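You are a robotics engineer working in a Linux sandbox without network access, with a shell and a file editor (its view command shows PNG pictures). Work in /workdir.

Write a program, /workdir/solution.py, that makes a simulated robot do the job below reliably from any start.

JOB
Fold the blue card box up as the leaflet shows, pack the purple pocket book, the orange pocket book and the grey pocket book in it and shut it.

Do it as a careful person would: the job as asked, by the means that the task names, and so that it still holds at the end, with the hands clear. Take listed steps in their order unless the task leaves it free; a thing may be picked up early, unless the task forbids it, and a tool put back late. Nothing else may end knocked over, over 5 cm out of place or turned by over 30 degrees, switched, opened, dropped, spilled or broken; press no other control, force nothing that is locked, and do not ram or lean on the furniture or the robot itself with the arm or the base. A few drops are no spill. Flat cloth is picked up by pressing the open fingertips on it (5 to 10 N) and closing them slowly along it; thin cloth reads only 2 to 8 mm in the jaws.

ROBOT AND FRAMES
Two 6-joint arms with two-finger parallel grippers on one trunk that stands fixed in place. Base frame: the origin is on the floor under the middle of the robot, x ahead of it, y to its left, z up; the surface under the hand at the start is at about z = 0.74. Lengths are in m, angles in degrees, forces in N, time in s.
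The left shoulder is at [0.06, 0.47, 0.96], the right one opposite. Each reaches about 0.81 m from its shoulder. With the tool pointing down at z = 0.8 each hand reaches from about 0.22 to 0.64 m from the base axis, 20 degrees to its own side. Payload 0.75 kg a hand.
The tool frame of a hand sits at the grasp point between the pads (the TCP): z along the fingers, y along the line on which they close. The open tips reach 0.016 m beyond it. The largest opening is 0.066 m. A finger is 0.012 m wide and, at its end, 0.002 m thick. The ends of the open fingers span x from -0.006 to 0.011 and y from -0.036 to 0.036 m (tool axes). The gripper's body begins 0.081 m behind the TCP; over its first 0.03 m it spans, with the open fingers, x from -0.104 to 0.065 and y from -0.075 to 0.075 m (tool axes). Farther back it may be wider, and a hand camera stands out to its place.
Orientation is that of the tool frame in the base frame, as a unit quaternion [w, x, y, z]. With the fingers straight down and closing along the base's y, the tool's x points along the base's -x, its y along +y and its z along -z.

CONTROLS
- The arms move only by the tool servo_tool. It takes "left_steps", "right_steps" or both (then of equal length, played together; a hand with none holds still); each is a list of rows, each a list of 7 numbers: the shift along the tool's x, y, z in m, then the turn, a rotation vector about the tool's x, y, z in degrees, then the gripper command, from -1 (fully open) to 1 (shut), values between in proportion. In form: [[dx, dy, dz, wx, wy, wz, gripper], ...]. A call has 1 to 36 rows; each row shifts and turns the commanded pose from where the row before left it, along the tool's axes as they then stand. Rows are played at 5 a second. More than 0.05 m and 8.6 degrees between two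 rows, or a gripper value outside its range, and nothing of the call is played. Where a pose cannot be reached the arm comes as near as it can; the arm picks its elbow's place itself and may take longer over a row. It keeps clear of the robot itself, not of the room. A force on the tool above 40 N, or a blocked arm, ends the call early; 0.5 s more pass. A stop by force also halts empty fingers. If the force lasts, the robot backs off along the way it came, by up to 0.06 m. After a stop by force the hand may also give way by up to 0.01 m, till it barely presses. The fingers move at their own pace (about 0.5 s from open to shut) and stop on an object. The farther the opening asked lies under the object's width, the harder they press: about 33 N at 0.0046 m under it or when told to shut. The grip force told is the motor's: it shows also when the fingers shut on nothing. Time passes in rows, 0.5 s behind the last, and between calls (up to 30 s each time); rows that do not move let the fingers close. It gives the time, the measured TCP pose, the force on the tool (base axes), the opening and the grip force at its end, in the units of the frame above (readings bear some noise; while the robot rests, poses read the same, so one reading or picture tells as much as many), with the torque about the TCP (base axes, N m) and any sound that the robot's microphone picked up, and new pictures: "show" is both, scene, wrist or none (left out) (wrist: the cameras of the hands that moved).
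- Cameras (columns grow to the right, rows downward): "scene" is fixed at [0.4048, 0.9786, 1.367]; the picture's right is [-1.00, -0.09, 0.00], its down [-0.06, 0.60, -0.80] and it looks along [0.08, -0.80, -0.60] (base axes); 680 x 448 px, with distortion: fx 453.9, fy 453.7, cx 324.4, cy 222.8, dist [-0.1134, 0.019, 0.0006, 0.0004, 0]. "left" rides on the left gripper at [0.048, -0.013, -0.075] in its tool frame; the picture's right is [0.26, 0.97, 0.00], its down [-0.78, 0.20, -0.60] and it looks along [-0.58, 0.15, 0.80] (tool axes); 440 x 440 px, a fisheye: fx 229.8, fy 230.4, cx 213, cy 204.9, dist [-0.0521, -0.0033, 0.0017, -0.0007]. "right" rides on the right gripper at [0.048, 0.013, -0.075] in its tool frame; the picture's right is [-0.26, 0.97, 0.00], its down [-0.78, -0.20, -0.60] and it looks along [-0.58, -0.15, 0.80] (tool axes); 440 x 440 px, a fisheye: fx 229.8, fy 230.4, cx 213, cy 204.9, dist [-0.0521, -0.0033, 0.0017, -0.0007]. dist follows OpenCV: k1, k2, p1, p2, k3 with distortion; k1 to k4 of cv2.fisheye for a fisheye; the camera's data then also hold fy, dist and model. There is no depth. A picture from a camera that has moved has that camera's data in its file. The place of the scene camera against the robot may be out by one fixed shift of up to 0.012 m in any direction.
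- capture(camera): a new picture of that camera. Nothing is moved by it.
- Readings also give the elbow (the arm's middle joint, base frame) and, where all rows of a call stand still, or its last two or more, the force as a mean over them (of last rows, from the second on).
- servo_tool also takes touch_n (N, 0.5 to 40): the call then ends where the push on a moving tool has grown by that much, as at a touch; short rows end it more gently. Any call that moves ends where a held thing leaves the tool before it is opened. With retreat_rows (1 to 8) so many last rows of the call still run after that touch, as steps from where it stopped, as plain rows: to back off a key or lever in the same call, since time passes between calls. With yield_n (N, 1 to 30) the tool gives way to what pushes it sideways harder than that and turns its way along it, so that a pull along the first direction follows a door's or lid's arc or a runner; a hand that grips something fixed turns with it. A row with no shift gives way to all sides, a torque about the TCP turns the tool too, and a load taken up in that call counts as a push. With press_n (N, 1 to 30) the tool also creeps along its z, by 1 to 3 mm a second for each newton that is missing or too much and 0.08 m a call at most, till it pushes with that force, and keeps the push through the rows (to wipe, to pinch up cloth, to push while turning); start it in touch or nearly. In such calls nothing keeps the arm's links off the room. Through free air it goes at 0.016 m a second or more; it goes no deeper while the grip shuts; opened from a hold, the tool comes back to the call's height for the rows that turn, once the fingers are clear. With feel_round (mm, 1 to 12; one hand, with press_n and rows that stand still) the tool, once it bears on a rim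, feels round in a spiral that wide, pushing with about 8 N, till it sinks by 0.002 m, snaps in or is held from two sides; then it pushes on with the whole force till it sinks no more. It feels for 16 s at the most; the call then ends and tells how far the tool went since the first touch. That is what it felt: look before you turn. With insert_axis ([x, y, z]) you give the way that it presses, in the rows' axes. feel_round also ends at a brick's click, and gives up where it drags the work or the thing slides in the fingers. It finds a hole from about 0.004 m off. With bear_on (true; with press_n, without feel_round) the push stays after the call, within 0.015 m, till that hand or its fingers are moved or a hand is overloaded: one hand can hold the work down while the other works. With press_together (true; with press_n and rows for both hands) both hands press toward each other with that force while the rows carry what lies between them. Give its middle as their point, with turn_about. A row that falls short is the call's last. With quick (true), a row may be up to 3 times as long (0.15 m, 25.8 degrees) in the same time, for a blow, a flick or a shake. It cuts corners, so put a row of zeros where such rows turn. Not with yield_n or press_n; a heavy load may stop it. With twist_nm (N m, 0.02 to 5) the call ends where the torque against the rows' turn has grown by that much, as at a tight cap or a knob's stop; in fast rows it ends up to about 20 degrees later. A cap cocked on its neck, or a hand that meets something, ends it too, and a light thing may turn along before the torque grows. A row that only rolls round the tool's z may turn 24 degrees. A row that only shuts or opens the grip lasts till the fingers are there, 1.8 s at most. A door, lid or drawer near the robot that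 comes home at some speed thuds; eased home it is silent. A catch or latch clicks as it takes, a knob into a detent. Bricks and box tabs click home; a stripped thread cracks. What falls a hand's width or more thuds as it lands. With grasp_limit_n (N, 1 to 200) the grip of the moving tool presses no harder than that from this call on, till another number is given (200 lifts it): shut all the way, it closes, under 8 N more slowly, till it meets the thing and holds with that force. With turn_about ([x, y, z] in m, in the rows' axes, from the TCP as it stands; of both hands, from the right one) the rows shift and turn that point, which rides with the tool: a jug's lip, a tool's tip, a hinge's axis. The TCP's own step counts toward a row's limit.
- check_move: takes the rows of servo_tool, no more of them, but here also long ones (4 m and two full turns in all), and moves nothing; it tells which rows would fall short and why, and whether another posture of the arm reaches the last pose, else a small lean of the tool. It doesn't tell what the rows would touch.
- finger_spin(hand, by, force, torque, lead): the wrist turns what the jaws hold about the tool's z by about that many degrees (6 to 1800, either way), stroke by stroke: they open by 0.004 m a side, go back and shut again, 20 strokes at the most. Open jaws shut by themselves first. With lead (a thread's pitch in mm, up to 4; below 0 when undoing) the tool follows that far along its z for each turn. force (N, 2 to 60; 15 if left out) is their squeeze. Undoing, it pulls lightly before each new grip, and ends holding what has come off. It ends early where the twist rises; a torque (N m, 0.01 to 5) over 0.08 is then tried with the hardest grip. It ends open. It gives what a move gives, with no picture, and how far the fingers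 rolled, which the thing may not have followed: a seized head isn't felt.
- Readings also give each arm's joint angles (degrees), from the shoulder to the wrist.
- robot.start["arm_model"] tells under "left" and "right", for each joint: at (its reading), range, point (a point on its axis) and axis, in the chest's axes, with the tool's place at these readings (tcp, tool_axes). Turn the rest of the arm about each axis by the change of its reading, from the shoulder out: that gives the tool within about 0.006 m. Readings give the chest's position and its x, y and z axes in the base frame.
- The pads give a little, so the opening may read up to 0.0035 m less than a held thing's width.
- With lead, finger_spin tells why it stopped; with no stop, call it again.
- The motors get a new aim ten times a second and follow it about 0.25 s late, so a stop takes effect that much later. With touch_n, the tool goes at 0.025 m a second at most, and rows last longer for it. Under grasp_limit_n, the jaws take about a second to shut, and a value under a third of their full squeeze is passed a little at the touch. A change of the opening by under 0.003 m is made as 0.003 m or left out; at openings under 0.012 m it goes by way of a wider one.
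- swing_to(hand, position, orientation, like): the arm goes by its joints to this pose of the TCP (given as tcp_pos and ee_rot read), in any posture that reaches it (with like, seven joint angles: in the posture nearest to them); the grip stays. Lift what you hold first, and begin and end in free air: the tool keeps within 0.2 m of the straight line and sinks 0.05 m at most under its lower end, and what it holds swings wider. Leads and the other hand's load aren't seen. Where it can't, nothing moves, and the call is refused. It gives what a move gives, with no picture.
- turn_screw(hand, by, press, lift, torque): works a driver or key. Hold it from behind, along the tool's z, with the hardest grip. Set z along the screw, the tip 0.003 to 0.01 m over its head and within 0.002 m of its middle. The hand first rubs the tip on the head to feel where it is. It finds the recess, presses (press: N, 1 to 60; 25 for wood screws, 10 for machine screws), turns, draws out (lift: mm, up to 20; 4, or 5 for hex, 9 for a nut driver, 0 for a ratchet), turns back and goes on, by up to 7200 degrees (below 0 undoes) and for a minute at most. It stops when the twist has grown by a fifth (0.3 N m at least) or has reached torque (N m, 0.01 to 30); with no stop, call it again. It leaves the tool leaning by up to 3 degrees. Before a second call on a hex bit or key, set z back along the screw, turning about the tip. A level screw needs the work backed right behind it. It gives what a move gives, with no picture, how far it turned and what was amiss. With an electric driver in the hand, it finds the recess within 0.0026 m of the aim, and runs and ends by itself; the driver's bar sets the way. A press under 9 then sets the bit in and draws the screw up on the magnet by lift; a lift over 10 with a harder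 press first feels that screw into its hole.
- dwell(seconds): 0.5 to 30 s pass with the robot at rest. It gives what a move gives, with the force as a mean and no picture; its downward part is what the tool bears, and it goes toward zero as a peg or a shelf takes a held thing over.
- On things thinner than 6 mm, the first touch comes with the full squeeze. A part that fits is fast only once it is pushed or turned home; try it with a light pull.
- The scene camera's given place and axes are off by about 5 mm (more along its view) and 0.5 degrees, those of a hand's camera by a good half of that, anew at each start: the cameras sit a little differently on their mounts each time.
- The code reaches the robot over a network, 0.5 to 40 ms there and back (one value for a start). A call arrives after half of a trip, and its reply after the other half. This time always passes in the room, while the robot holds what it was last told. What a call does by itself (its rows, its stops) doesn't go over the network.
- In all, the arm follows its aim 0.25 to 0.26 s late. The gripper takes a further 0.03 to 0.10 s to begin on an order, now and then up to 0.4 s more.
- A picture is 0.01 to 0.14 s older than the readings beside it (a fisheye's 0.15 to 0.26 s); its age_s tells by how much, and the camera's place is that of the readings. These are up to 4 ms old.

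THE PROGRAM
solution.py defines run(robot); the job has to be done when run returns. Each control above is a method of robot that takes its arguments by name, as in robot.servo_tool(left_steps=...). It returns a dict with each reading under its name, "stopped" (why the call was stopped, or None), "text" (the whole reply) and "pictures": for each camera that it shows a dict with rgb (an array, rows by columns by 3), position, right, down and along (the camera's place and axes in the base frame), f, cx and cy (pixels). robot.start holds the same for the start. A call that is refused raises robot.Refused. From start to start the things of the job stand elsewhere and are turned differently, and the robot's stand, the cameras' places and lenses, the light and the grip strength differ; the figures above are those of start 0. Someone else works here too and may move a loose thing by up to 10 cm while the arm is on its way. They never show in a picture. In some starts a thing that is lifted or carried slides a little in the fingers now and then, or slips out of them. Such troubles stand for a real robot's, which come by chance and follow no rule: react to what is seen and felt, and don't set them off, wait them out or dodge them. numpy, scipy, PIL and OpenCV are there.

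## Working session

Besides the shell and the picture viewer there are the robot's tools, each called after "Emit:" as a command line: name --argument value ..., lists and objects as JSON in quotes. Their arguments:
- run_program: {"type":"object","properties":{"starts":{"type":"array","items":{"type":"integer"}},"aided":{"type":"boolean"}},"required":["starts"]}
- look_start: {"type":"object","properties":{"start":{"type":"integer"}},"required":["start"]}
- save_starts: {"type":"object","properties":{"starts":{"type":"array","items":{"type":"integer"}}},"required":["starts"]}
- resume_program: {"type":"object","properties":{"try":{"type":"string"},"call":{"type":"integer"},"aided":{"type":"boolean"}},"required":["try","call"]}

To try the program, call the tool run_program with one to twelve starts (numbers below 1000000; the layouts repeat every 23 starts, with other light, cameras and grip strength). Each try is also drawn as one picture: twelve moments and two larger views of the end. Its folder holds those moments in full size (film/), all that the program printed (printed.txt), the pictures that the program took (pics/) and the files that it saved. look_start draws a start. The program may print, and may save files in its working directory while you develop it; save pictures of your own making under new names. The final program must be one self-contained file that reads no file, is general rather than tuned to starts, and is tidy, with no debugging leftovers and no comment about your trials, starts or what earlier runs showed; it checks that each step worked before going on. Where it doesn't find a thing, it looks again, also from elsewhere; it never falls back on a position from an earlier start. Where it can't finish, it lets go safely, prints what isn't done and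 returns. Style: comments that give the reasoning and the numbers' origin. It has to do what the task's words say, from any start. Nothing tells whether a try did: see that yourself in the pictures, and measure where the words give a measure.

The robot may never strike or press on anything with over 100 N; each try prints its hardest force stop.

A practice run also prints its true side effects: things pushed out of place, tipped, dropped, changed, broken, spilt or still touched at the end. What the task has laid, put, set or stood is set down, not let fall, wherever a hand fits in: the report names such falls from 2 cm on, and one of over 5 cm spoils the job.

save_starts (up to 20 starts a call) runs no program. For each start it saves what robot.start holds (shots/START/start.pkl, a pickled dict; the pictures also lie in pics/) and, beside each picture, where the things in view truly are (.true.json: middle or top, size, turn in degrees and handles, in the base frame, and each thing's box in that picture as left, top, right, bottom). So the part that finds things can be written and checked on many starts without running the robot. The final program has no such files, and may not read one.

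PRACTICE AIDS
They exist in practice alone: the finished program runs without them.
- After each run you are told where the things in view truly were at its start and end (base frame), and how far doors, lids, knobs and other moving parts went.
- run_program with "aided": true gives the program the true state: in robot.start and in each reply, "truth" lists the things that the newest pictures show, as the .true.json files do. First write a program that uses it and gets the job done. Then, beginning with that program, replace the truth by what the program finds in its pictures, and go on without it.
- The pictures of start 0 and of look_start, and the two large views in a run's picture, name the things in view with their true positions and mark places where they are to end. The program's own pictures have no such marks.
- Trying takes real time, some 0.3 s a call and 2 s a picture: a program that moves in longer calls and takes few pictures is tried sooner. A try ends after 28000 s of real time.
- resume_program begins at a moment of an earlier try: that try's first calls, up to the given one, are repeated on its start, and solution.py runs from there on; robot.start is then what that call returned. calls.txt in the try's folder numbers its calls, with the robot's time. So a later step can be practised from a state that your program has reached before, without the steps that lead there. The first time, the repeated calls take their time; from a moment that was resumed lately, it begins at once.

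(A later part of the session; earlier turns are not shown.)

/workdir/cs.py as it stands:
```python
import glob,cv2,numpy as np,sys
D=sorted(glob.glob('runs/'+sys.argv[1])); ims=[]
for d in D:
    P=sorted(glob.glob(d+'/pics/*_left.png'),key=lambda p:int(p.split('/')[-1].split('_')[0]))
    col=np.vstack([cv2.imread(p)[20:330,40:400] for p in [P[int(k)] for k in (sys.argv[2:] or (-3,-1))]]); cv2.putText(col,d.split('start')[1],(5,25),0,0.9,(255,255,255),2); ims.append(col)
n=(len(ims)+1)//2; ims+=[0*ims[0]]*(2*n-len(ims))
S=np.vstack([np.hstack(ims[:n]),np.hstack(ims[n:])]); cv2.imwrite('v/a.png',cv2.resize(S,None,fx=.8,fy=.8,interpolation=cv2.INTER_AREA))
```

Emit:
run_program --starts '[186,187,188,189,190,191,192,193,194,195,196,197]'

```text
start 186: the program ran to its end; ended at 1994 s after 1033 calls; force stops 0; side effects: none; picture: runs/129_start186/film.png
truly, at the start (base frame, m): blue card box middle [0.442, 0.254, 0.741], turned -82.0 degrees; purple pocket book middle [0.52, 0.003, 0.748], turned 72.0 degrees; blue card box inside top [0.443, 0.254, 0.743], turned -82.0 degrees; orange pocket book middle [0.408, -0.166, 0.748], turned 148.0 degrees; grey pocket book middle [0.356, 0.0, 0.748], turned -76.0 degrees; blue card box wall top middle [0.327, 0.238, 0.741], turned to -0.0 degrees (shut 90.0, open 0.0); blue card box inner wall middle [0.301, 0.234, 0.741], turned to -0.0 degrees (shut 90.0, open 0.0); blue card box front wall middle [0.354, 0.242, 0.741], turned to -0.0 degrees (shut 90.0, open 0.0); letter i block middle [0.285, -0.087, 0.752], turned -82.0 degrees; blue card box left front ear middle [0.335, 0.371, 0.741], turned to -0.0 degrees (shut 90.0, open 0.0); blue card box left side middle [0.424, 0.384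, 0.741], turned to 0.0 degrees (shut 90.0, open 0.0); blue card box right front ear middle [0.371, 0.112, 0.741], turned to -0.0 degrees (shut 90.0, open 0.0); blue card box right side middle [0.46, 0.125, 0.741], turned to 0.0 degrees (shut 90.0, open 0.0); blue card box back wall middle [0.529, 0.266, 0.741], turned to -0.0 degrees (shut 90.0, open 0.0); blue card box left back ear middle [0.511, 0.396, 0.741], turned to 0.0 degrees (shut 90.0, open 0.0); blue card box right back ear middle [0.547, 0.137, 0.741], turned to 0.0 degrees (shut 90.0, open 0.0)
truly, at the end (base frame, m): blue card box inside top [0.345, 0.184, 0.743], turned -70.0 degrees; blue card box left lid wing middle [0.313, 0.282, 0.769], turned to 88.5 degrees (shut 90.0, open 0.0); blue card box left side middle [0.307, 0.284, 0.766], turned to 91.0 degrees (shut 90.0, open 0.0); blue card box lid middle [0.35, 0.186, 0.787], turned to 94.6 degrees (shut 90.0, open 0.0); blue card box wall top middle [0.286, 0.163, 0.789], turned to 94.8 degrees (shut 90.0, open 0.0); blue card box back wall middle [0.404, 0.206, 0.766], turned to 87.5 degrees (shut 90.0, open 0.0); blue card box lid flap middle [0.294, 0.166, 0.765], turned to 85.0 degrees (shut 90.0, open 0.0); blue card box inner wall middle [0.289, 0.164, 0.765], turned to 84.3 degrees (shut 90.0, open 0.0); blue card box front wall middle [0.283, 0.162, 0.766], turned to 89.4 degrees (shut 90.0, open 0.0); iron type frame middle [0.582, -0.39, 0.75], turned -91.0 degrees; letter r block middle [0.523, -0.24, 0.752], turned -90.0 degrees
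truly, parts that move: blue card box wall top turns from 90 (shut) to 0 (open) degrees: -0 at the start, -0 to 139.9 on the way, 94.8 at the end; blue card box inner wall turns from 90 (shut) to 0 (open) degrees: -0 at the start, -1.1 to 109.8 on the way, 84.3 at the end; blue card box front wall turns from 90 (shut) to 0 (open) degrees: -0 at the start, -0.1 to 90 on the way, 89.4 at the end; blue card box left front ear turns from 90 (shut) to 0 (open) degrees: -0 at the start, -69 to 150.7 on the way, 89.6 at the end; blue card box left side turns from 90 (shut) to 0 (open) degrees: 0 at the start, 0 to 157.9 on the way, 91 at the end; blue card box right front ear turns from 90 (shut) to 0 (open) degrees: -0 at the start, -68.3 to 151.1 on the way, 89.6 at the end; blue card box right side turns from 90 (shut) to 0 (open) degrees: 0 at the start, 0 to 157.8 on the way, 90.6 at the end; blue card box back wall turns from 90 (shut) to 0 (open) degrees: -0 at the start, -0.7 to 90.5 on the way, 87.5 at the end

start 187: the program ran to its end; ended at 2033 s after 1059 calls; force stops 0; side effects: none; picture: runs/129_start187/film.png
truly, at the start (base frame, m): blue card box middle [0.443, 0.251, 0.741], turned -75.0 degrees; purple pocket book middle [0.375, 0.045, 0.748], turned 65.0 degrees; blue card box inside top [0.445, 0.251, 0.743], turned -75.0 degrees; orange pocket book middle [0.491, 0.015, 0.748], turned 159.0 degrees; grey pocket book middle [0.587, -0.202, 0.748], turned 128.0 degrees; letter i block middle [0.343, -0.133, 0.752], turned -86.0 degrees; blue card box front wall middle [0.358, 0.227, 0.741], turned to -0.0 degrees (shut 90.0, open 0.0); blue card box wall top middle [0.332, 0.22, 0.741], turned to -0.0 degrees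 (shut 90.0, open 0.0); blue card box left front ear middle [0.322, 0.353, 0.741], turned to -0.0 degrees (shut 90.0, open 0.0); blue card box inner wall middle [0.306, 0.213, 0.741], turned to -0.0 degrees (shut 90.0, open 0.0); blue card box left side middle [0.409, 0.377, 0.741], turned to 0.0 degrees (shut 90.0, open 0.0); blue card box right front ear middle [0.391, 0.101, 0.741], turned to -0.0 degrees (shut 90.0, open 0.0); blue card box back wall middle [0.528, 0.274, 0.741], turned to -0.0 degrees (shut 90.0, open 0.0); blue card box left back ear middle [0.493, 0.4, 0.741], turned to 0.0 degrees (shut 90.0, open 0.0); blue card box right side middle [0.478, 0.125, 0.741], turned to 0.0 degrees (shut 90.0, open 0.0); blue card box right back ear middle [0.562, 0.148, 0.741], turned to 0.0 degrees (shut 90.0, open 0.0)
truly, at the end (base frame, m): blue card box inside top [0.413, 0.225, 0.743], turned -74.0 degrees; blue card box left lid wing middle [0.388, 0.324, 0.77], turned to 89.5 degrees (shut 90.0, open 0.0); blue card box left side middle [0.383, 0.326, 0.766], turned to 91.3 degrees (shut 90.0, open 0.0); blue card box wall top middle [0.352, 0.208, 0.789], turned to 94.9 degrees (shut 90.0, open 0.0); blue card box lid middle [0.418, 0.226, 0.788], turned to 93.8 degrees (shut 90.0, open 0.0); blue card box lid flap middle [0.36, 0.21, 0.767], turned to 85.3 degrees (shut 90.0, open 0.0); blue card box front wall middle [0.349, 0.207, 0.766], turned to 89.5 degrees (shut 90.0, open 0.0); blue card box inner wall middle [0.356, 0.209, 0.765], turned to 84.7 degrees (shut 90.0, open 0.0); blue card box back wall middle [0.474, 0.242, 0.766], turned to 87.4 degrees (shut 90.0, open 0.0); letter r block middle [0.568, -0.304, 0.752], turned -94.0 degrees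; iron type frame middle [0.614, -0.459, 0.75], turned -95.0 degrees; letter i block middle [0.343, -0.133, 0.752], turned -86.0 degrees
truly, parts that move: blue card box front wall turns from 90 (shut) to 0 (open) degrees: -0 at the start, -0.1 to 90.3 on the way, 89.5 at the end; blue card box wall top turns from 90 (shut) to 0 (open) degrees: -0 at the start, -0 to 138.7 on the way, 94.9 at the end; blue card box left front ear turns from 90 (shut) to 0 (open) degrees: -0 at the start, -68.1 to 149.3 on the way, 89.6 at the end; blue card box inner wall turns from 90 (shut) to 0 (open) degrees: -0 at the start, -1.1 to 110.6 on the way, 84.7 at the end; blue card box left side turns from 90 (shut) to 0 (open) degrees: 0 at the start, 0 to 157.6 on the way, 91.3 at the end; blue card box right front ear turns from 90 (shut) to 0 (open) degrees: -0 at the start, -72.2 to 151.8 on the way, 89.6 at the end; blue card box back wall turns from 90 (shut) to 0 (open) degrees: -0 at the start, -0.7 to 90.5 on the way, 87.4 at the end; blue card box left back ear turns from 90 (shut) to 0 (open) degrees: 0 at the start, -68.1 to 150.2 on the way, 89.5 at the end

start 188: the program ran to its end; ended at 2142 s after 1267 calls; force stops 0; side effects: none; picture: runs/129_start188/film.png
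truly, at the start (base frame, m): blue card box middle [0.367, 0.157, 0.741], turned -74.0 degrees; purple pocket book middle [0.413, -0.101, 0.748], turned 72.0 degrees; blue card box inside top [0.369, 0.157, 0.743], turned -74.0 degrees; orange pocket book middle [0.335, -0.221, 0.748], turned 152.0 degrees; grey pocket book middle [0.337, -0.456, 0.748], turned 105.0 degrees; blue card box front wall middle [0.283, 0.132, 0.741], turned to -0.0 degrees (shut 90.0, open 0.0); blue card box wall top middle [0.256, 0.124, 0.741], turned to -0.0 degrees (shut 90.0, open 0.0); blue card box right side middle [0.404, 0.031, 0.741], turned to 0.0 degrees (shut 90.0, open 0.0); blue card box right front ear middle [0.318, 0.006, 0.741], turned to -0.0 degrees (shut 90.0, open 0.0); letter i block middle [0.245, -0.217, 0.752], turned -88.0 degrees; blue card box inner wall middle [0.231, 0.117, 0.741], turned to -0.0 degrees (shut 90.0, open 0.0); blue card box back wall middle [0.452, 0.182, 0.741], turned to -0.0 degrees (shut 90.0, open 0.0); blue card box right back ear middle [0.488, 0.056, 0.741], turned to 0.0 degrees (shut 90.0, open 0.0); blue card box left side middle [0.33, 0.282, 0.741], turned to 0.0 degrees (shut 90.0, open 0.0); blue card box left front ear middle [0.244, 0.257, 0.741], turned to -0.0 degrees (shut 90.0, open 0.0); letter r block middle [0.466, -0.393, 0.752], turned -95.0 degrees
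truly, at the end (base frame, m): blue card box inside top [0.345, 0.198, 0.743], turned -73.0 degrees; blue card box left side middle [0.312, 0.299, 0.766], turned to 90.8 degrees (shut 90.0, open 0.0); blue card box left lid wing middle [0.319, 0.296, 0.768], turned to 92.0 degrees (shut 90.0, open 0.0); letter r block middle [0.466, -0.393, 0.752], turned -95.0 degrees; iron type frame middle [0.509, -0.549, 0.75], turned -97.0 degrees; letter i block middle [0.245, -0.217, 0.752], turned -88.0 degrees; blue card box lid middle [0.35, 0.199, 0.786], turned to 95.6 degrees (shut 90.0, open 0.0); blue card box wall top middle [0.285, 0.179, 0.789], turned to 94.9 degrees (shut 90.0, open 0.0); star block middle [0.536, -0.401, 0.752], turned -94.0 degrees; blue card box back wall middle [0.406, 0.216, 0.766], turned to 87.6 degrees (shut 90.0, open 0.0); blue card box inner wall middle [0.289, 0.18, 0.765], turned to 84.6 degrees (shut 90.0, open 0.0); blue card box lid flap middle [0.293, 0.182, 0.763], turned to 83.6 degrees (shut 90.0, open 0.0); blue card box front wall middle [0.282, 0.178, 0.766], turned to 89.4 degrees (shut 90.0, open 0.0); letter i block middle [0.605, -0.409, 0.752], turned -95.0 degrees
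truly, parts that move: blue card box front wall turns from 90 (shut) to 0 (open) degrees: -0 at the start, -0.1 to 90.4 on the way, 89.4 at the end; blue card box wall top turns from 90 (shut) to 0 (open) degrees: -0 at the start, -0 to 142.3 on the way, 94.9 at the end; blue card box right side turns from 90 (shut) to 0 (open) degrees: 0 at the start, 0 to 157 on the way, 89.8 at the end; blue card box right front ear turns from 90 (shut) to 0 (open) degrees: -0 at the start, -65.4 to 150.7 on the way, 89.6 at the end; blue card box inner wall turns from 90 (shut) to 0 (open) degrees: -0 at the start, -1 to 109.9 on the way, 84.6 at the end; blue card box back wall turns from 90 (shut) to 0 (open) degrees: -0 at the start, -0.8 to 90.5 on the way, 87.6 at the end; blue card box right back ear turns from 90 (shut) to 0 (open) degrees: 0 at the start, -65.4 to 150 on the way, 89.4 at the end; blue card box left side turns from 90 (shut) to 0 (open) degrees: 0 at the start, -0.1 to 157.8 on the way, 90.8 at the end

start 189: the program ran to its end; ended at 1932 s after 993 calls; force stops 0; side effects: none; picture: runs/129_start189/film.png
truly, at the start (base frame, m): blue card box middle [0.381, 0.413, 0.741], turned -109.0 degrees; purple pocket book middle [0.481, 0.163, 0.748], turned -104.0 degrees; blue card box inside top [0.383, 0.413, 0.743], turned -109.0 degrees; orange pocket book middle [0.403, 0.042, 0.748], turned 153.0 degrees; grey pocket book middle [0.42, -0.129, 0.748], turned 119.0 degrees; blue card box back wall middle [0.464, 0.385, 0.741], turned to -0.0 degrees (shut 90.0, open 0.0); blue card box right side middle [0.338, 0.29, 0.741], turned to 0.0 degrees (shut 90.0, open 0.0); blue card box front wall middle [0.298, 0.442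, 0.741], turned to -0.0 degrees (shut 90.0, open 0.0); blue card box right back ear middle [0.421, 0.262, 0.741], turned to 0.0 degrees (shut 90.0, open 0.0); blue card box wall top middle [0.272, 0.451, 0.741], turned to -0.0 degrees (shut 90.0, open 0.0); blue card box right front ear middle [0.253, 0.319, 0.741], turned to -0.0 degrees (shut 90.0, open 0.0); blue card box lid middle [0.543, 0.358, 0.741], turned to -0.0 degrees (shut 90.0, open 0.0); blue card box inner wall middle [0.246, 0.46, 0.741], turned to -0.0 degrees (shut 90.0, open 0.0); blue card box left side middle [0.424, 0.537, 0.741], turned to 0.0 degrees (shut 90.0, open 0.0); blue card box left back ear middle [0.506, 0.508, 0.741], turned to 0.0 degrees (shut 90.0, open 0.0); blue card box right lid wing middle [0.507, 0.244, 0.741], turned to 0.0 degrees (shut 90.0, open 0.0)
truly, at the end (base frame, m): blue card box inside top [0.343, 0.223, 0.743], turned -74.0 degrees; blue card box left lid wing middle [0.318, 0.322, 0.771], turned to 89.6 degrees (shut 90.0, open 0.0); blue card box left side middle [0.312, 0.324, 0.766], turned to 91.0 degrees (shut 90.0, open 0.0); blue card box lid middle [0.348, 0.224, 0.789], turned to 93.4 degrees (shut 90.0, open 0.0); blue card box wall top middle [0.282, 0.206, 0.789], turned to 94.7 degrees (shut 90.0, open 0.0); blue card box lid flap middle [0.29, 0.208, 0.768], turned to 85.8 degrees (shut 90.0, open 0.0); blue card box back wall middle [0.404, 0.24, 0.766], turned to 87.4 degrees (shut 90.0, open 0.0); blue card box inner wall middle [0.286, 0.207, 0.765], turned to 84.8 degrees (shut 90.0, open 0.0); blue card box front wall middle [0.279, 0.205, 0.766], turned to 89.4 degrees (shut 90.0, open 0.0); blue card box right side middle [0.37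, 0.12, 0.766], turned to 89.8 degrees (shut 90.0, open 0.0)
truly, parts that move: blue card box back wall turns from 90 (shut) to 0 (open) degrees: -0 at the start, -0.5 to 90.5 on the way, 87.4 at the end; blue card box right side turns from 90 (shut) to 0 (open) degrees: 0 at the start, 0 to 154.7 on the way, 89.8 at the end; blue card box front wall turns from 90 (shut) to 0 (open) degrees: -0 at the start, -0 to 90.5 on the way, 89.4 at the end; blue card box right back ear turns from 90 (shut) to 0 (open) degrees: 0 at the start, -58.3 to 151.1 on the way, 89.4 at the end; blue card box wall top turns from 90 (shut) to 0 (open) degrees: -0 at the start, -0 to 140.2 on the way, 94.7 at the end; blue card box right front ear turns from 90 (shut) to 0 (open) degrees: -0 at the start, -58.4 to 151.8 on the way, 89.6 at the end; blue card box lid turns from 90 (shut) to 0 (open) degrees: -0 at the start, -0.1 to 93.4 on the way, 93.4 at the end; blue card box inner wall turns from 90 (shut) to 0 (open) degrees: -0 at the start, -1.1 to 107.8 on the way, 84.8 at the end

start 190: the program ran to its end; ended at 2010 s after 1056 calls; force stops 0; side effects: none; picture: runs/129_start190/film.png
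truly, at the start (base frame, m): blue card box middle [0.373, 0.402, 0.741], turned -73.0 degrees; purple pocket book middle [0.421, 0.092, 0.748], turned -57.0 degrees; blue card box inside top [0.375, 0.402, 0.743], turned -73.0 degrees; orange pocket book middle [0.274, 0.116, 0.748], turned 25.0 degrees; grey pocket book middle [0.387, -0.136, 0.748], turned 162.0 degrees; letter i block middle [0.277, -0.029, 0.752], turned -76.0 degrees; blue card box back wall middle [0.458, 0.428, 0.741], turned to -0.0 degrees (shut 90.0, open 0.0); blue card box front wall middle [0.289, 0.376, 0.741], turned to -0.0 degrees (shut 90.0, open 0.0); blue card box wall top middle [0.263, 0.368, 0.741], turned to -0.0 degrees (shut 90.0, open 0.0); blue card box left side middle [0.335, 0.527, 0.741], turned to 0.0 degrees (shut 90.0, open 0.0); blue card box right front ear middle [0.326, 0.25, 0.741], turned to -0.0 degrees (shut 90.0, open 0.0); blue card box right side middle [0.412, 0.277, 0.741], turned to 0.0 degrees (shut 90.0, open 0.0); blue card box inner wall middle [0.237, 0.36, 0.741], turned to -0.0 degrees (shut 90.0, open 0.0); blue card box left back ear middle [0.419, 0.552, 0.741], turned to 0.0 degrees (shut 90.0, open 0.0); blue card box left front ear middle [0.249, 0.5, 0.741], turned to -0.0 degrees (shut 90.0, open 0.0); blue card box right back ear middle [0.495, 0.303, 0.741], turned to 0.0 degrees (shut 90.0, open 0.0)
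truly, at the end (base frame, m): blue card box inside top [0.334, 0.23, 0.743], turned -69.0 degrees; blue card box left lid wing middle [0.301, 0.326, 0.771], turned to 89.5 degrees (shut 90.0, open 0.0); blue card box left side middle [0.295, 0.328, 0.766], turned to 91.2 degrees (shut 90.0, open 0.0); blue card box lid middle [0.339, 0.232, 0.789], turned to 93.0 degrees (shut 90.0, open 0.0); blue card box wall top middle [0.276, 0.208, 0.789], turned to 94.7 degrees (shut 90.0, open 0.0); blue card box back wall middle [0.394, 0.252, 0.766], turned to 87.4 degrees (shut 90.0, open 0.0); blue card box lid flap middle [0.283, 0.21, 0.769], turned to 85.8 degrees (shut 90.0, open 0.0); blue card box inner wall middle [0.279, 0.209, 0.765], turned to 85.2 degrees (shut 90.0, open 0.0); blue card box front wall middle [0.272, 0.206, 0.766], turned to 89.5 degrees (shut 90.0, open 0.0); blue card box right side middle [0.37, 0.13, 0.766], turned to 91.1 degrees (shut 90.0, open 0.0)
truly, parts that move: blue card box back wall turns from 90 (shut) to 0 (open) degrees: -0 at the start, -0.7 to 90.5 on the way, 87.4 at the end; blue card box front wall turns from 90 (shut) to 0 (open) degrees: -0 at the start, -0.1 to 90.6 on the way, 89.5 at the end; blue card box wall top turns from 90 (shut) to 0 (open) degrees: -0 at the start, -0 to 137.7 on the way, 94.7 at the end; blue card box left side turns from 90 (shut) to 0 (open) degrees: 0 at the start, 0 to 157 on the way, 91.2 at the end; blue card box right front ear turns from 90 (shut) to 0 (open) degrees: -0 at the start, -70.7 to 150.6 on the way, 89.6 at the end; blue card box right side turns from 90 (shut) to 0 (open) degrees: 0 at the start, 0 to 158.5 on the way, 91.1 at the end; blue card box inner wall turns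 from 90 (shut) to 0 (open) degrees: -0 at the start, -1.2 to 109.7 on the way, 85.2 at the end; blue card box left back ear turns from 90 (shut) to 0 (open) degrees: 0 at the start, -66 to 150.1 on the way, 89.5 at the end

start 191: the program ran to its end; ended at 1742 s after 903 calls; force stops 0; side effects: none; picture: runs/129_start191/film.png
truly, at the start (base frame, m): blue card box middle [0.369, 0.185, 0.741], turned -92.0 degrees; purple pocket book middle [0.474, -0.189, 0.748], turned 77.0 degrees; blue card box inside top [0.37, 0.185, 0.743], turned -92.0 degrees; orange pocket book middle [0.512, -0.097, 0.748], turned -109.0 degrees; grey pocket book middle [0.294, -0.083, 0.748], turned -123.0 degrees; blue card box back wall middle [0.457, 0.183, 0.741], turned to -0.0 degrees (shut 90.0, open 0.0); blue card box left side middle [0.373, 0.316, 0.741], turned to 0.0 degrees (shut 90.0, open 0.0); blue card box left back ear middle [0.461, 0.313, 0.741], turned to 0.0 degrees (shut 90.0, open 0.0); blue card box front wall middle [0.28, 0.188, 0.741], turned to -0.0 degrees (shut 90.0, open 0.0); blue card box lid middle [0.54, 0.18, 0.741], turned to -0.0 degrees (shut 90.0, open 0.0); blue card box wall top middle [0.253, 0.189, 0.741], turned to -0.0 degrees (shut 90.0, open 0.0); blue card box left front ear middle [0.283, 0.319, 0.741], turned to -0.0 degrees (shut 90.0, open 0.0); blue card box right side middle [0.364, 0.055, 0.741], turned to 0.0 degrees (shut 90.0, open 0.0); blue card box left lid wing middle [0.547, 0.3, 0.741], turned to 0.0 degrees (shut 90.0, open 0.0); blue card box right back ear middle [0.452, 0.052, 0.741], turned to 0.0 degrees (shut 90.0, open 0.0); blue card box inner wall middle [0.226, 0.19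, 0.741], turned to -0.0 degrees (shut 90.0, open 0.0)
truly, at the end (base frame, m): blue card box inside top [0.33, 0.18, 0.743], turned -67.0 degrees; blue card box left lid wing middle [0.294, 0.274, 0.769], turned to 96.1 degrees (shut 90.0, open 0.0); blue card box left side middle [0.287, 0.277, 0.766], turned to 90.4 degrees (shut 90.0, open 0.0); letter r block middle [0.502, -0.369, 0.752], turned -91.0 degrees; blue card box lid middle [0.335, 0.182, 0.787], turned to 94.9 degrees (shut 90.0, open 0.0); letter i block middle [0.269, -0.208, 0.752], turned -83.0 degrees; blue card box back wall middle [0.388, 0.205, 0.766], turned to 87.5 degrees (shut 90.0, open 0.0); iron type frame middle [0.556, -0.521, 0.75], turned -92.0 degrees; blue card box wall top middle [0.272, 0.156, 0.789], turned to 94.8 degrees (shut 90.0, open 0.0); blue card box lid flap middle [0.279, 0.159, 0.765], turned to 84.3 degrees (shut 90.0, open 0.0); blue card box inner wall middle [0.275, 0.157, 0.765], turned to 84.7 degrees (shut 90.0, open 0.0); blue card box front wall middle [0.269, 0.155, 0.766], turned to 89.4 degrees (shut 90.0, open 0.0); star block middle [0.572, -0.372, 0.752], turned -90.0 degrees
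truly, parts that move: blue card box back wall turns from 90 (shut) to 0 (open) degrees: -0 at the start, -0.7 to 90.5 on the way, 87.5 at the end; blue card box left side turns from 90 (shut) to 0 (open) degrees: 0 at the start, 0 to 157.5 on the way, 90.4 at the end; blue card box left back ear turns from 90 (shut) to 0 (open) degrees: 0 at the start, -67.7 to 149.9 on the way, 89.4 at the end; blue card box front wall turns from 90 (shut) to 0 (open) degrees: -0 at the start, -0.1 to 90.5 on the way, 89.4 at the end; blue card box lid turns from 90 (shut) to 0 (open) degrees: -0 at the start, -0.1 to 94.9 on the way, 94.9 at the end; blue card box wall top turns from 90 (shut) to 0 (open) degrees: -0 at the start, -0 to 140.1 on the way, 94.8 at the end; blue card box left front ear turns from 90 (shut) to 0 (open) degrees: -0 at the start, -67.8 to 150.6 on the way, 89.6 at the end; blue card box right side turns from 90 (shut) to 0 (open) degrees: 0 at the start, 0 to 152.2 on the way, 89.8 at the end

start 192: the program ran to its end; ended at 2286 s after 1204 calls; force stops 0; side effects: none; picture: runs/129_start192/film.png
truly, at the start (base frame, m): blue card box middle [0.47, 0.047, 0.741], turned 66.0 degrees; purple pocket book middle [0.59, -0.184, 0.748], turned 111.0 degrees; blue card box inside top [0.469, 0.047, 0.743], turned 66.0 degrees; orange pocket book middle [0.402, -0.191, 0.748], turned 105.0 degrees; grey pocket book middle [0.325, -0.317, 0.748], turned 49.0 degrees; blue card box lid middle [0.314, 0.117, 0.741], turned to -0.0 degrees (shut 90.0, open 0.0); blue card box left lid wing middle [0.262, 0.009, 0.741], turned to 0.0 degrees (shut 90.0, open 0.0); blue card box lid flap middle [0.242, 0.149, 0.741], turned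 to 0.0 degrees (shut 90.0, open 0.0); letter i block middle [0.28, -0.232, 0.752], turned -81.0 degrees; blue card box back wall middle [0.39, 0.083, 0.741], turned to -0.0 degrees (shut 90.0, open 0.0); blue card box left back ear middle [0.337, -0.036, 0.741], turned to 0.0 degrees (shut 90.0, open 0.0); blue card box left side middle [0.417, -0.073, 0.741], turned to 0.0 degrees (shut 90.0, open 0.0); blue card box right lid wing middle [0.36, 0.227, 0.741], turned to 0.0 degrees (shut 90.0, open 0.0); blue card box left front ear middle [0.499, -0.109, 0.741], turned to -0.0 degrees (shut 90.0, open 0.0); blue card box right back ear middle [0.443, 0.202, 0.741], turned to 0.0 degrees (shut 90.0, open 0.0); letter r block middle [0.52, -0.383, 0.752], turned -89.0 degrees
truly, at the end (base frame, m): blue card box middle [0.312, 0.082, 0.741], turned -67.0 degrees; blue card box inside top [0.314, 0.082, 0.743], turned -67.0 degrees; letter i block middle [0.28, -0.232, 0.752], turned -81.0 degrees; letter r block middle [0.52, -0.383, 0.752], turned -89.0 degrees; blue card box left lid wing middle [0.278, 0.178, 0.769], turned to 89.5 degrees (shut 90.0, open 0.0); blue card box left side middle [0.272, 0.18, 0.766], turned to 90.0 degrees (shut 90.0, open 0.0); iron type frame middle [0.579, -0.533, 0.75], turned -90.0 degrees; star block middle [0.59, -0.383, 0.752], turned -88.0 degrees
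truly, parts that move: blue card box lid turns from 90 (shut) to 0 (open) degrees: -0 at the start, -0.1 to 94.7 on the way, 94.7 at the end; blue card box left lid wing turns from 90 (shut) to 0 (open) degrees: 0 at the start, 0 to 154.5 on the way, 89.5 at the end; blue card box lid flap turns from 90 (shut) to 0 (open) degrees: 0 at the start, 0 to 107.2 on the way, 84.9 at the end; blue card box back wall turns from 90 (shut) to 0 (open) degrees: -0 at the start, -0.6 to 90.5 on the way, 87.5 at the end; blue card box left back ear turns from 90 (shut) to 0 (open) degrees: 0 at the start, -71.1 to 151 on the way, 89.4 at the end; blue card box left side turns from 90 (shut) to 0 (open) degrees: 0 at the start, 0 to 158.6 on the way, 90 at the end; blue card box right lid wing turns from 90 (shut) to 0 (open) degrees: 0 at the start, 0 to 157 on the way, 91.9 at the end; blue card box left front ear turns from 90 (shut) to 0 (open) degrees: -0 at the start, -71.1 to 147.5 on the way, 89.6 at the end

start 193: the program ran to its end; ended at 1825 s after 889 calls; force stops 0; side effects: none; picture: runs/129_start193/film.png
truly, at the start (base frame, m): blue card box middle [0.41, 0.228, 0.741], turned -70.0 degrees; purple pocket book middle [0.328, -0.074, 0.748], turned -123.0 degrees; blue card box inside top [0.412, 0.229, 0.743], turned -70.0 degrees; orange pocket book middle [0.619, -0.175, 0.748], turned -118.0 degrees; grey pocket book middle [0.451, -0.253, 0.748], turned -32.0 degrees; blue card box front wall middle [0.327, 0.198, 0.741], turned to -0.0 degrees (shut 90.0, open 0.0); blue card box wall top middle [0.302, 0.189, 0.741], turned to -0.0 degrees (shut 90.0, open 0.0); letter i block middle [0.293, -0.22, 0.752], turned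 -76.0 degrees; blue card box inner wall middle [0.276, 0.179, 0.741], turned to -0.0 degrees (shut 90.0, open 0.0); blue card box right front ear middle [0.37, 0.075, 0.741], turned to -0.0 degrees (shut 90.0, open 0.0); blue card box right side middle [0.455, 0.105, 0.741], turned to 0.0 degrees (shut 90.0, open 0.0); blue card box back wall middle [0.493, 0.258, 0.741], turned to -0.0 degrees (shut 90.0, open 0.0); blue card box left front ear middle [0.281, 0.32, 0.741], turned to -0.0 degrees (shut 90.0, open 0.0); blue card box left side middle [0.366, 0.351, 0.741], turned to 0.0 degrees (shut 90.0, open 0.0); blue card box right back ear middle [0.537, 0.135, 0.741], turned to 0.0 degrees (shut 90.0, open 0.0); blue card box left back ear middle [0.448, 0.381, 0.741], turned to 0.0 degrees (shut 90.0, open 0.0)
truly, at the end (base frame, m): blue card box inside top [0.331, 0.198, 0.743], turned -72.0 degrees; blue card box left lid wing middle [0.303, 0.296, 0.771], turned to 90.6 degrees (shut 90.0, open 0.0); blue card box left side middle [0.297, 0.299, 0.766], turned to 90.3 degrees (shut 90.0, open 0.0); blue card box lid middle [0.336, 0.2, 0.788], turned to 93.6 degrees (shut 90.0, open 0.0); letter i block middle [0.293, -0.22, 0.752], turned -76.0 degrees; blue card box wall top middle [0.271, 0.179, 0.789], turned to 94.9 degrees (shut 90.0, open 0.0); blue card box back wall middle [0.391, 0.218, 0.766], turned to 87.4 degrees (shut 90.0, open 0.0); blue card box lid flap middle [0.279, 0.181, 0.768], turned to 85.5 degrees (shut 90.0, open 0.0); blue card box inner wall middle [0.275, 0.18, 0.765], turned to 84.8 degrees (shut 90.0, open 0.0); blue card box front wall middle [0.268, 0.178, 0.766], turned to 89.5 degrees (shut 90.0, open 0.0); letter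 r block middle [0.546, -0.347, 0.752], turned -84.0 degrees; iron type frame middle [0.62, -0.491, 0.75], turned -85.0 degrees
truly, parts that move: blue card box front wall turns from 90 (shut) to 0 (open) degrees: -0 at the start, -0.7 to 90.5 on the way, 89.5 at the end; blue card box wall top turns from 90 (shut) to 0 (open) degrees: -0 at the start, -0 to 145 on the way, 94.9 at the end; blue card box inner wall turns from 90 (shut) to 0 (open) degrees: -0 at the start, -1.1 to 108.6 on the way, 84.8 at the end; blue card box right front ear turns from 90 (shut) to 0 (open) degrees: -0 at the start, -41.4 to 152.6 on the way, 89.6 at the end; blue card box right side turns from 90 (shut) to 0 (open) degrees: 0 at the start, 0 to 152.1 on the way, 91.1 at the end; blue card box back wall turns from 90 (shut) to 0 (open) degrees: -0 at the start, -0.6 to 90.5 on the way, 87.4 at the end; blue card box left front ear turns from 90 (shut) to 0 (open) degrees: -0 at the start, -68.1 to 149.6 on the way, 89.6 at the end; blue card box left side turns from 90 (shut) to 0 (open) degrees: 0 at the start, 0 to 157.6 on the way, 90.3 at the end

start 194: the program ran to its end; ended at 2985 s after 1574 calls; force stops 0; side effects: none; picture: runs/129_start194/film.png
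truly, at the start (base frame, m): blue card box middle [0.531, 0.305, 0.741], turned 73.0 degrees; purple pocket book middle [0.433, -0.047, 0.748], turned 16.0 degrees; blue card box inside top [0.529, 0.306, 0.743], turned 73.0 degrees; orange pocket book middle [0.427, -0.205, 0.748], turned 86.0 degrees; grey pocket book middle [0.473, 0.087, 0.748], turned 65.0 degrees; letter i block middle [0.305, -0.087, 0.752], turned -81.0 degrees; blue card box lid middle [0.367, 0.356, 0.741], turned to -0.0 degrees (shut 90.0, open 0.0); blue card box left lid wing middle [0.329, 0.242, 0.741], turned to 0.0 degrees (shut 90.0, open 0.0); blue card box back wall middle [0.446, 0.331, 0.741], turned to -0.0 degrees (shut 90.0, open 0.0); blue card box left back ear middle [0.408, 0.207, 0.741], turned to 0.0 degrees (shut 90.0, open 0.0); blue card box lid flap middle [0.292, 0.379, 0.741], turned to 0.0 degrees (shut 90.0, open 0.0); blue card box right lid wing middle [0.4, 0.471, 0.741], turned to 0.0 degrees (shut 90.0, open 0.0); blue card box left side middle [0.492, 0.181, 0.741], turned to 0.0 degrees (shut 90.0, open 0.0); blue card box right back ear middle [0.485, 0.456, 0.741], turned to 0.0 degrees (shut 90.0, open 0.0); blue card box right side middle [0.569, 0.43, 0.741], turned to 0.0 degrees (shut 90.0, open 0.0); blue card box front wall middle [0.615, 0.279, 0.741], turned to -0.0 degrees (shut 90.0, open 0.0)
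truly, at the end (base frame, m): blue card box inside top [0.298, 0.126, 0.743], turned -50.0 degrees; blue card box left side middle [0.228, 0.206, 0.766], turned to 91.4 degrees (shut 90.0, open 0.0); blue card box back wall middle [0.346, 0.167, 0.766], turned to 87.6 degrees (shut 90.0, open 0.0); blue card box lid middle [0.302, 0.13, 0.786], turned to 95.6 degrees (shut 90.0, open 0.0); iron type frame middle [0.604, -0.388, 0.75], turned -90.0 degrees; letter r block middle [0.545, -0.238, 0.752], turned -89.0 degrees
truly, parts that move: blue card box lid turns from 90 (shut) to 0 (open) degrees: -0 at the start, -1.8 to 95.6 on the way, 95.6 at the end; blue card box left lid wing turns from 90 (shut) to 0 (open) degrees: 0 at the start, -0.1 to 151.4 on the way, 89.1 at the end; blue card box back wall turns from 90 (shut) to 0 (open) degrees: -0 at the start, -2.1 to 90.5 on the way, 87.6 at the end; blue card box left back ear turns from 90 (shut) to 0 (open) degrees: 0 at the start, -68.5 to 151.9 on the way, 89.5 at the end; blue card box lid flap turns from 90 (shut) to 0 (open) degrees: 0 at the start, 0 to 129.8 on the way, 83.5 at the end; blue card box right lid wing turns from 90 (shut) to 0 (open) degrees: 0 at the start, 0 to 161.3 on the way, 93.9 at the end; blue card box left side turns from 90 (shut) to 0 (open) degrees: 0 at the start, 0 to 157.8 on the way, 91.4 at the end; blue card box right back ear turns from 90 (shut) to 0 (open) degrees: 0 at the start, -68 to 151.2 on the way, 89.4 at the end

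start 195: the program ran to its end; ended at 2192 s after 1150 calls; force stops 0; side effects: none; picture: runs/129_start195/film.png
truly, at the start (base frame, m): blue card box middle [0.353, 0.349, 0.741], turned -107.0 degrees; purple pocket book middle [0.349, 0.001, 0.748], turned -69.0 degrees; blue card box inside top [0.355, 0.348, 0.743], turned -107.0 degrees; orange pocket book middle [0.529, 0.073, 0.748], turned -164.0 degrees; grey pocket book middle [0.424, -0.194, 0.748], turned -90.0 degrees; letter i block middle [0.295, -0.07, 0.752], turned -75.0 degrees; blue card box left side middle [0.391, 0.474, 0.741], turned to 0.0 degrees (shut 90.0, open 0.0); blue card box left front ear middle [0.304, 0.499, 0.741], turned to -0.0 degrees (shut 90.0, open 0.0); blue card box left back ear middle [0.475, 0.449, 0.741], turned to 0.0 degrees (shut 90.0, open 0.0); blue card box front wall middle [0.269, 0.374, 0.741], turned to -0.0 degrees (shut 90.0, open 0.0); blue card box back wall middle [0.438, 0.323, 0.741], turned to -0.0 degrees (shut 90.0, open 0.0); blue card box wall top middle [0.242, 0.382, 0.741], turned to -0.0 degrees (shut 90.0, open 0.0); blue card box inner wall middle [0.217, 0.389, 0.741], turned to -0.0 degrees (shut 90.0, open 0.0); blue card box left lid wing middle [0.554, 0.414, 0.741], turned to 0.0 degrees (shut 90.0, open 0.0); blue card box right side middle [0.316, 0.223, 0.741], turned to 0.0 degrees (shut 90.0, open 0.0); blue card box right back ear middle [0.4, 0.199, 0.741], turned to 0.0 degrees (shut 90.0, open 0.0)
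truly, at the end (base frame, m): blue card box inside top [0.337, 0.138, 0.743], turned -69.0 degrees; blue card box left lid wing middle [0.304, 0.235, 0.768], turned to 87.8 degrees (shut 90.0, open 0.0); blue card box left side middle [0.297, 0.237, 0.766], turned to 89.8 degrees (shut 90.0, open 0.0); blue card box lid middle [0.342, 0.14, 0.786], turned to 95.6 degrees (shut 90.0, open 0.0); blue card box back wall middle [0.396, 0.161, 0.766], turned to 87.6 degrees (shut 90.0, open 0.0); blue card box wall top middle [0.278, 0.116, 0.789], turned to 94.7 degrees (shut 90.0, open 0.0); blue card box inner wall middle [0.282, 0.117, 0.765], turned to 84.9 degrees (shut 90.0, open 0.0); blue card box front wall middle [0.275, 0.114, 0.766], turned to 89.5 degrees (shut 90.0, open 0.0)
truly, parts that move: blue card box left side turns from 90 (shut) to 0 (open) degrees: 0 at the start, 0 to 157.6 on the way, 89.8 at the end; blue card box left front ear turns from 90 (shut) to 0 (open) degrees: -0 at the start, -68.3 to 151 on the way, 89.6 at the end; blue card box left back ear turns from 90 (shut) to 0 (open) degrees: 0 at the start, -68.2 to 151.5 on the way, 89.4 at the end; blue card box front wall turns from 90 (shut) to 0 (open) degrees: -0 at the start, -0.1 to 90.6 on the way, 89.5 at the end; blue card box back wall turns from 90 (shut) to 0 (open) degrees: -0 at the start, -0.6 to 90.5 on the way, 87.6 at the end; blue card box wall top turns from 90 (shut) to 0 (open) degrees: -0 at the start, -0 to 138.4 on the way, 94.7 at the end; blue card box inner wall turns from 90 (shut) to 0 (open) degrees: -0 at the start, -1.2 to 110 on the way, 84.9 at the end; blue card box left lid wing turns from 90 (shut) to 0 (open) degrees: 0 at the start, 0 to 154.2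 on the way, 87.8 at the end

start 196: the program ran to its end; ended at 1905 s after 976 calls; force stops 0; side effects: none; picture: runs/129_start196/film.png
truly, at the start (base frame, m): blue card box middle [0.349, 0.143, 0.741], turned -82.0 degrees; purple pocket book middle [0.408, -0.212, 0.748], turned 55.0 degrees; blue card box inside top [0.351, 0.144, 0.743], turned -82.0 degrees; orange pocket book middle [0.516, -0.07, 0.748], turned 139.0 degrees; grey pocket book middle [0.327, -0.466, 0.748], turned -54.0 degrees; letter r block middle [0.508, -0.376, 0.752], turned -93.0 degrees; blue card box back wall middle [0.436, 0.155, 0.741], turned to -0.0 degrees (shut 90.0, open 0.0); star block middle [0.578, -0.38, 0.752], turned -92.0 degrees; blue card box lid middle [0.519, 0.167, 0.741], turned to -0.0 degrees (shut 90.0, open 0.0); blue card box front wall middle [0.261, 0.131, 0.741], turned to -0.0 degrees (shut 90.0, open 0.0); blue card box left side middle [0.331, 0.273, 0.741], turned to 0.0 degrees (shut 90.0, open 0.0); blue card box left back ear middle [0.418, 0.284, 0.741], turned to 0.0 degrees (shut 90.0, open 0.0); blue card box right side middle [0.367, 0.014, 0.741], turned to 0.0 degrees (shut 90.0, open 0.0); blue card box right back ear middle [0.453, 0.026, 0.741], turned to 0.0 degrees (shut 90.0, open 0.0); blue card box wall top middle [0.234, 0.128, 0.741], turned to -0.0 degrees (shut 90.0, open 0.0); letter x block middle [0.652, -0.314, 0.752], turned -91.0 degrees
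truly, at the end (base frame, m): blue card box inside top [0.335, 0.191, 0.743], turned -76.0 degrees; blue card box left lid wing middle [0.313, 0.291, 0.771], turned to 88.5 degrees (shut 90.0, open 0.0); blue card box left side middle [0.307, 0.294, 0.766], turned to 89.9 degrees (shut 90.0, open 0.0); blue card box lid middle [0.34, 0.192, 0.789], turned to 93.5 degrees (shut 90.0, open 0.0); letter r block middle [0.508, -0.376, 0.752], turned -93.0 degrees; blue card box wall top middle [0.274, 0.175, 0.789], turned to 94.9 degrees (shut 90.0, open 0.0); letter i block middle [0.278, -0.211, 0.752], turned -85.0 degrees; blue card box back wall middle [0.397, 0.206, 0.766], turned to 87.4 degrees (shut 90.0, open 0.0); blue card box lid flap middle [0.282, 0.177, 0.768], turned to 86.1 degrees (shut 90.0, open 0.0); blue card box inner wall middle [0.278, 0.176, 0.765], turned to 84.3 degrees (shut 90.0, open 0.0); blue card box front wall middle [0.271, 0.174, 0.766], turned to 89.4 degrees (shut 90.0, open 0.0); iron type frame middle [0.558, -0.529, 0.75], turned -94.0 degrees; star block middle [0.578, -0.38, 0.752], turned -92.0 degrees
truly, parts that move: blue card box back wall turns from 90 (shut) to 0 (open) degrees: -0 at the start, -0.7 to 90.5 on the way, 87.4 at the end; blue card box lid turns from 90 (shut) to 0 (open) degrees: -0 at the start, -0 to 93.5 on the way, 93.5 at the end; blue card box front wall turns from 90 (shut) to 0 (open) degrees: -0 at the start, -0.1 to 90.5 on the way, 89.4 at the end; blue card box left side turns from 90 (shut) to 0 (open) degrees: 0 at the start, 0 to 154.6 on the way, 89.9 at the end; blue card box left back ear turns from 90 (shut) to 0 (open) degrees: 0 at the start, -58 to 150.8 on the way, 89.4 at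 the end; blue card box right side turns from 90 (shut) to 0 (open) degrees: 0 at the start, 0 to 151.6 on the way, 90 at the end; blue card box right back ear turns from 90 (shut) to 0 (open) degrees: 0 at the start, -39.9 to 151.7 on the way, 89.4 at the end; blue card box wall top turns from 90 (shut) to 0 (open) degrees: -0 at the start, -0 to 140.3 on the way, 94.9 at the end

start 197: the program ran to its end; ended at 2464 s after 1282 calls; force stops 0; side effects: none; picture: runs/129_start197/film.png
truly, at the start (base frame, m): blue card box middle [0.465, 0.32, 0.741], turned -75.0 degrees; purple pocket book middle [0.555, 0.058, 0.748], turned 29.0 degrees; blue card box inside top [0.466, 0.32, 0.743], turned -75.0 degrees; orange pocket book middle [0.42, 0.05, 0.748], turned 103.0 degrees; grey pocket book middle [0.446, -0.092, 0.748], turned 93.0 degrees; blue card box left side middle [0.431, 0.446, 0.741], turned to 0.0 degrees (shut 90.0, open 0.0); blue card box left front ear middle [0.344, 0.423, 0.741], turned to -0.0 degrees (shut 90.0, open 0.0); blue card box front wall middle [0.379, 0.298, 0.741], turned to -0.0 degrees (shut 90.0, open 0.0); blue card box left back ear middle [0.516, 0.469, 0.741], turned to 0.0 degrees (shut 90.0, open 0.0); blue card box wall top middle [0.353, 0.291, 0.741], turned to -0.0 degrees (shut 90.0, open 0.0); blue card box back wall middle [0.55, 0.342, 0.741], turned to -0.0 degrees (shut 90.0, open 0.0); blue card box inner wall middle [0.327, 0.284, 0.741], turned to -0.0 degrees (shut 90.0, open 0.0); letter i block middle [0.272, -0.063, 0.752], turned -86.0 degrees; blue card box left lid wing middle [0.603, 0.48, 0.741], turned to 0.0 degrees (shut 90.0, open 0.0); blue card box lid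 middle [0.63, 0.364, 0.741], turned to -0.0 degrees (shut 90.0, open 0.0); blue card box right side middle [0.498, 0.194, 0.741], turned to 0.0 degrees (shut 90.0, open 0.0)
truly, at the end (base frame, m): blue card box inside top [0.336, 0.237, 0.743], turned -82.0 degrees; blue card box left lid wing middle [0.325, 0.339, 0.77], turned to 87.9 degrees (shut 90.0, open 0.0); blue card box left side middle [0.32, 0.342, 0.766], turned to 90.1 degrees (shut 90.0, open 0.0); blue card box lid middle [0.341, 0.237, 0.788], turned to 94.1 degrees (shut 90.0, open 0.0); blue card box wall top middle [0.274, 0.228, 0.789], turned to 93.0 degrees (shut 90.0, open 0.0); blue card box lid flap middle [0.282, 0.229, 0.766], turned to 85.5 degrees (shut 90.0, open 0.0); blue card box inner wall middle [0.278, 0.229, 0.766], turned to 86.1 degrees (shut 90.0, open 0.0); blue card box front wall middle [0.271, 0.228, 0.766], turned to 89.4 degrees (shut 90.0, open 0.0); blue card box back wall middle [0.399, 0.245, 0.766], turned to 87.5 degrees (shut 90.0, open 0.0); iron type frame middle [0.546, -0.386, 0.75], turned -95.0 degrees; blue card box right lid wing middle [0.353, 0.136, 0.77], turned to 88.5 degrees (shut 90.0, open 0.0); letter r block middle [0.499, -0.231, 0.752], turned -94.0 degrees; blue card box right side middle [0.349, 0.131, 0.766], turned to 90.9 degrees (shut 90.0, open 0.0)
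truly, parts that move: blue card box left side turns from 90 (shut) to 0 (open) degrees: 0 at the start, 0 to 157.1 on the way, 90.1 at the end; blue card box left front ear turns from 90 (shut) to 0 (open) degrees: -0 at the start, -66.5 to 150.4 on the way, 89.6 at the end; blue card box front wall turns from 90 (shut) to 0 (open) degrees: -0 at the start, -0.1 to 90.3 on the way, 89.4 at the end; blue card box left back ear turns from 90 (shut) to 0 (open) degrees: 0 at the start, -66.5 to 151.2 on the way, 89.4 at the end; blue card box wall top turns from 90 (shut) to 0 (open) degrees: -0 at the start, -0 to 139.7 on the way, 93 at the end; blue card box back wall turns from 90 (shut) to 0 (open) degrees: -0 at the start, -0.7 to 90.5 on the way, 87.5 at the end; blue card box inner wall turns from 90 (shut) to 0 (open) degrees: -0 at the start, -1 to 110.1 on the way, 86.1 at the end; blue card box left lid wing turns from 90 (shut) to 0 (open) degrees: 0 at the start, -0.1 to 150.5 on the way, 87.9 at the end
```

```bash
cd /workdir; cat /tmp/bash_jobs.1000/f7fa9d4abfa7/stdout | cut -c1-400; cat runs/129_*/printed.txt; python3 cs.py '129*'; cmp solution.py v/final_g.py
```

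```text
2339 lines; (120, 0) (130, 0) (140, 0) (150, 0)
259
3024 643s c4 >403,292,-65 ear >417,280,-58 MOV FAILED [699. 111.]a book lies out of reach lock_front/attempt/roll/hold/reach/make_way/bring/attempt/draw_in
```

View /workdir/v/a.png

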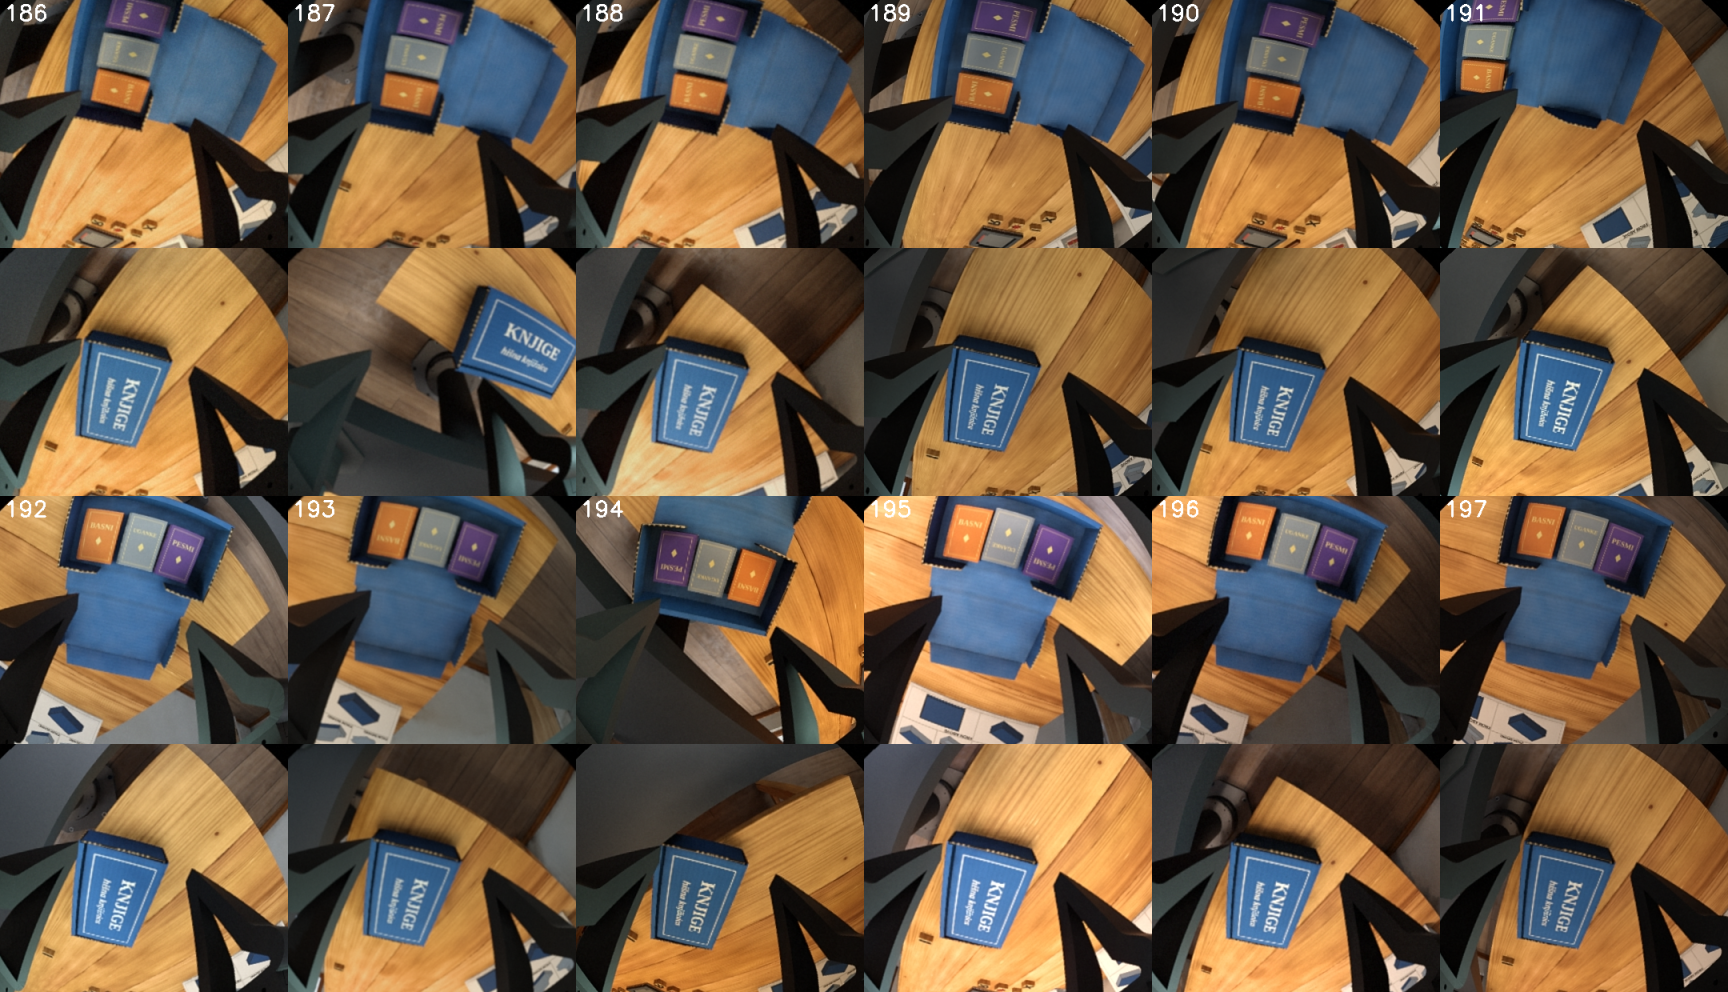

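```bash
cd /workdir && cat /tmp/bash_jobs.1000/f7fa9d4abfa7/stderr | cut -c1-200; wc -l v/m1.txt v/m2.txt; tail -qn1 v/m1.txt v/m2.txt | cut -c1-80; ulimit -t; free -m | head -2; for f in v/m1.txt v/m2.txt; do grep -oE " c[0-9]+ " $f | tr -d ' c' | awk '{s+=$1; if($1>m)m=$1} END {print s, m}'; done
```

```text
mk_rand.sh: line 3: 23772 Killed                     python3 mock.py dev/f2.py $B > v/m2.txt 2>&1
  126 v/m1.txt
  133 v/m2.txt
  259 total
8048 1415s c17 ove lef ove rig rig >413,250,-70 rig lef lef ear >434,253,-72 ove
8068 1401s c8 ove lef ove rig rig rig lef lef ear >417,200,-64 ove ove >425,182,
unlimited
               total        used        free      shared  buff/cache   available
Mem:            3984         390        3478          13         369        3594
843 17
2992 1979
```

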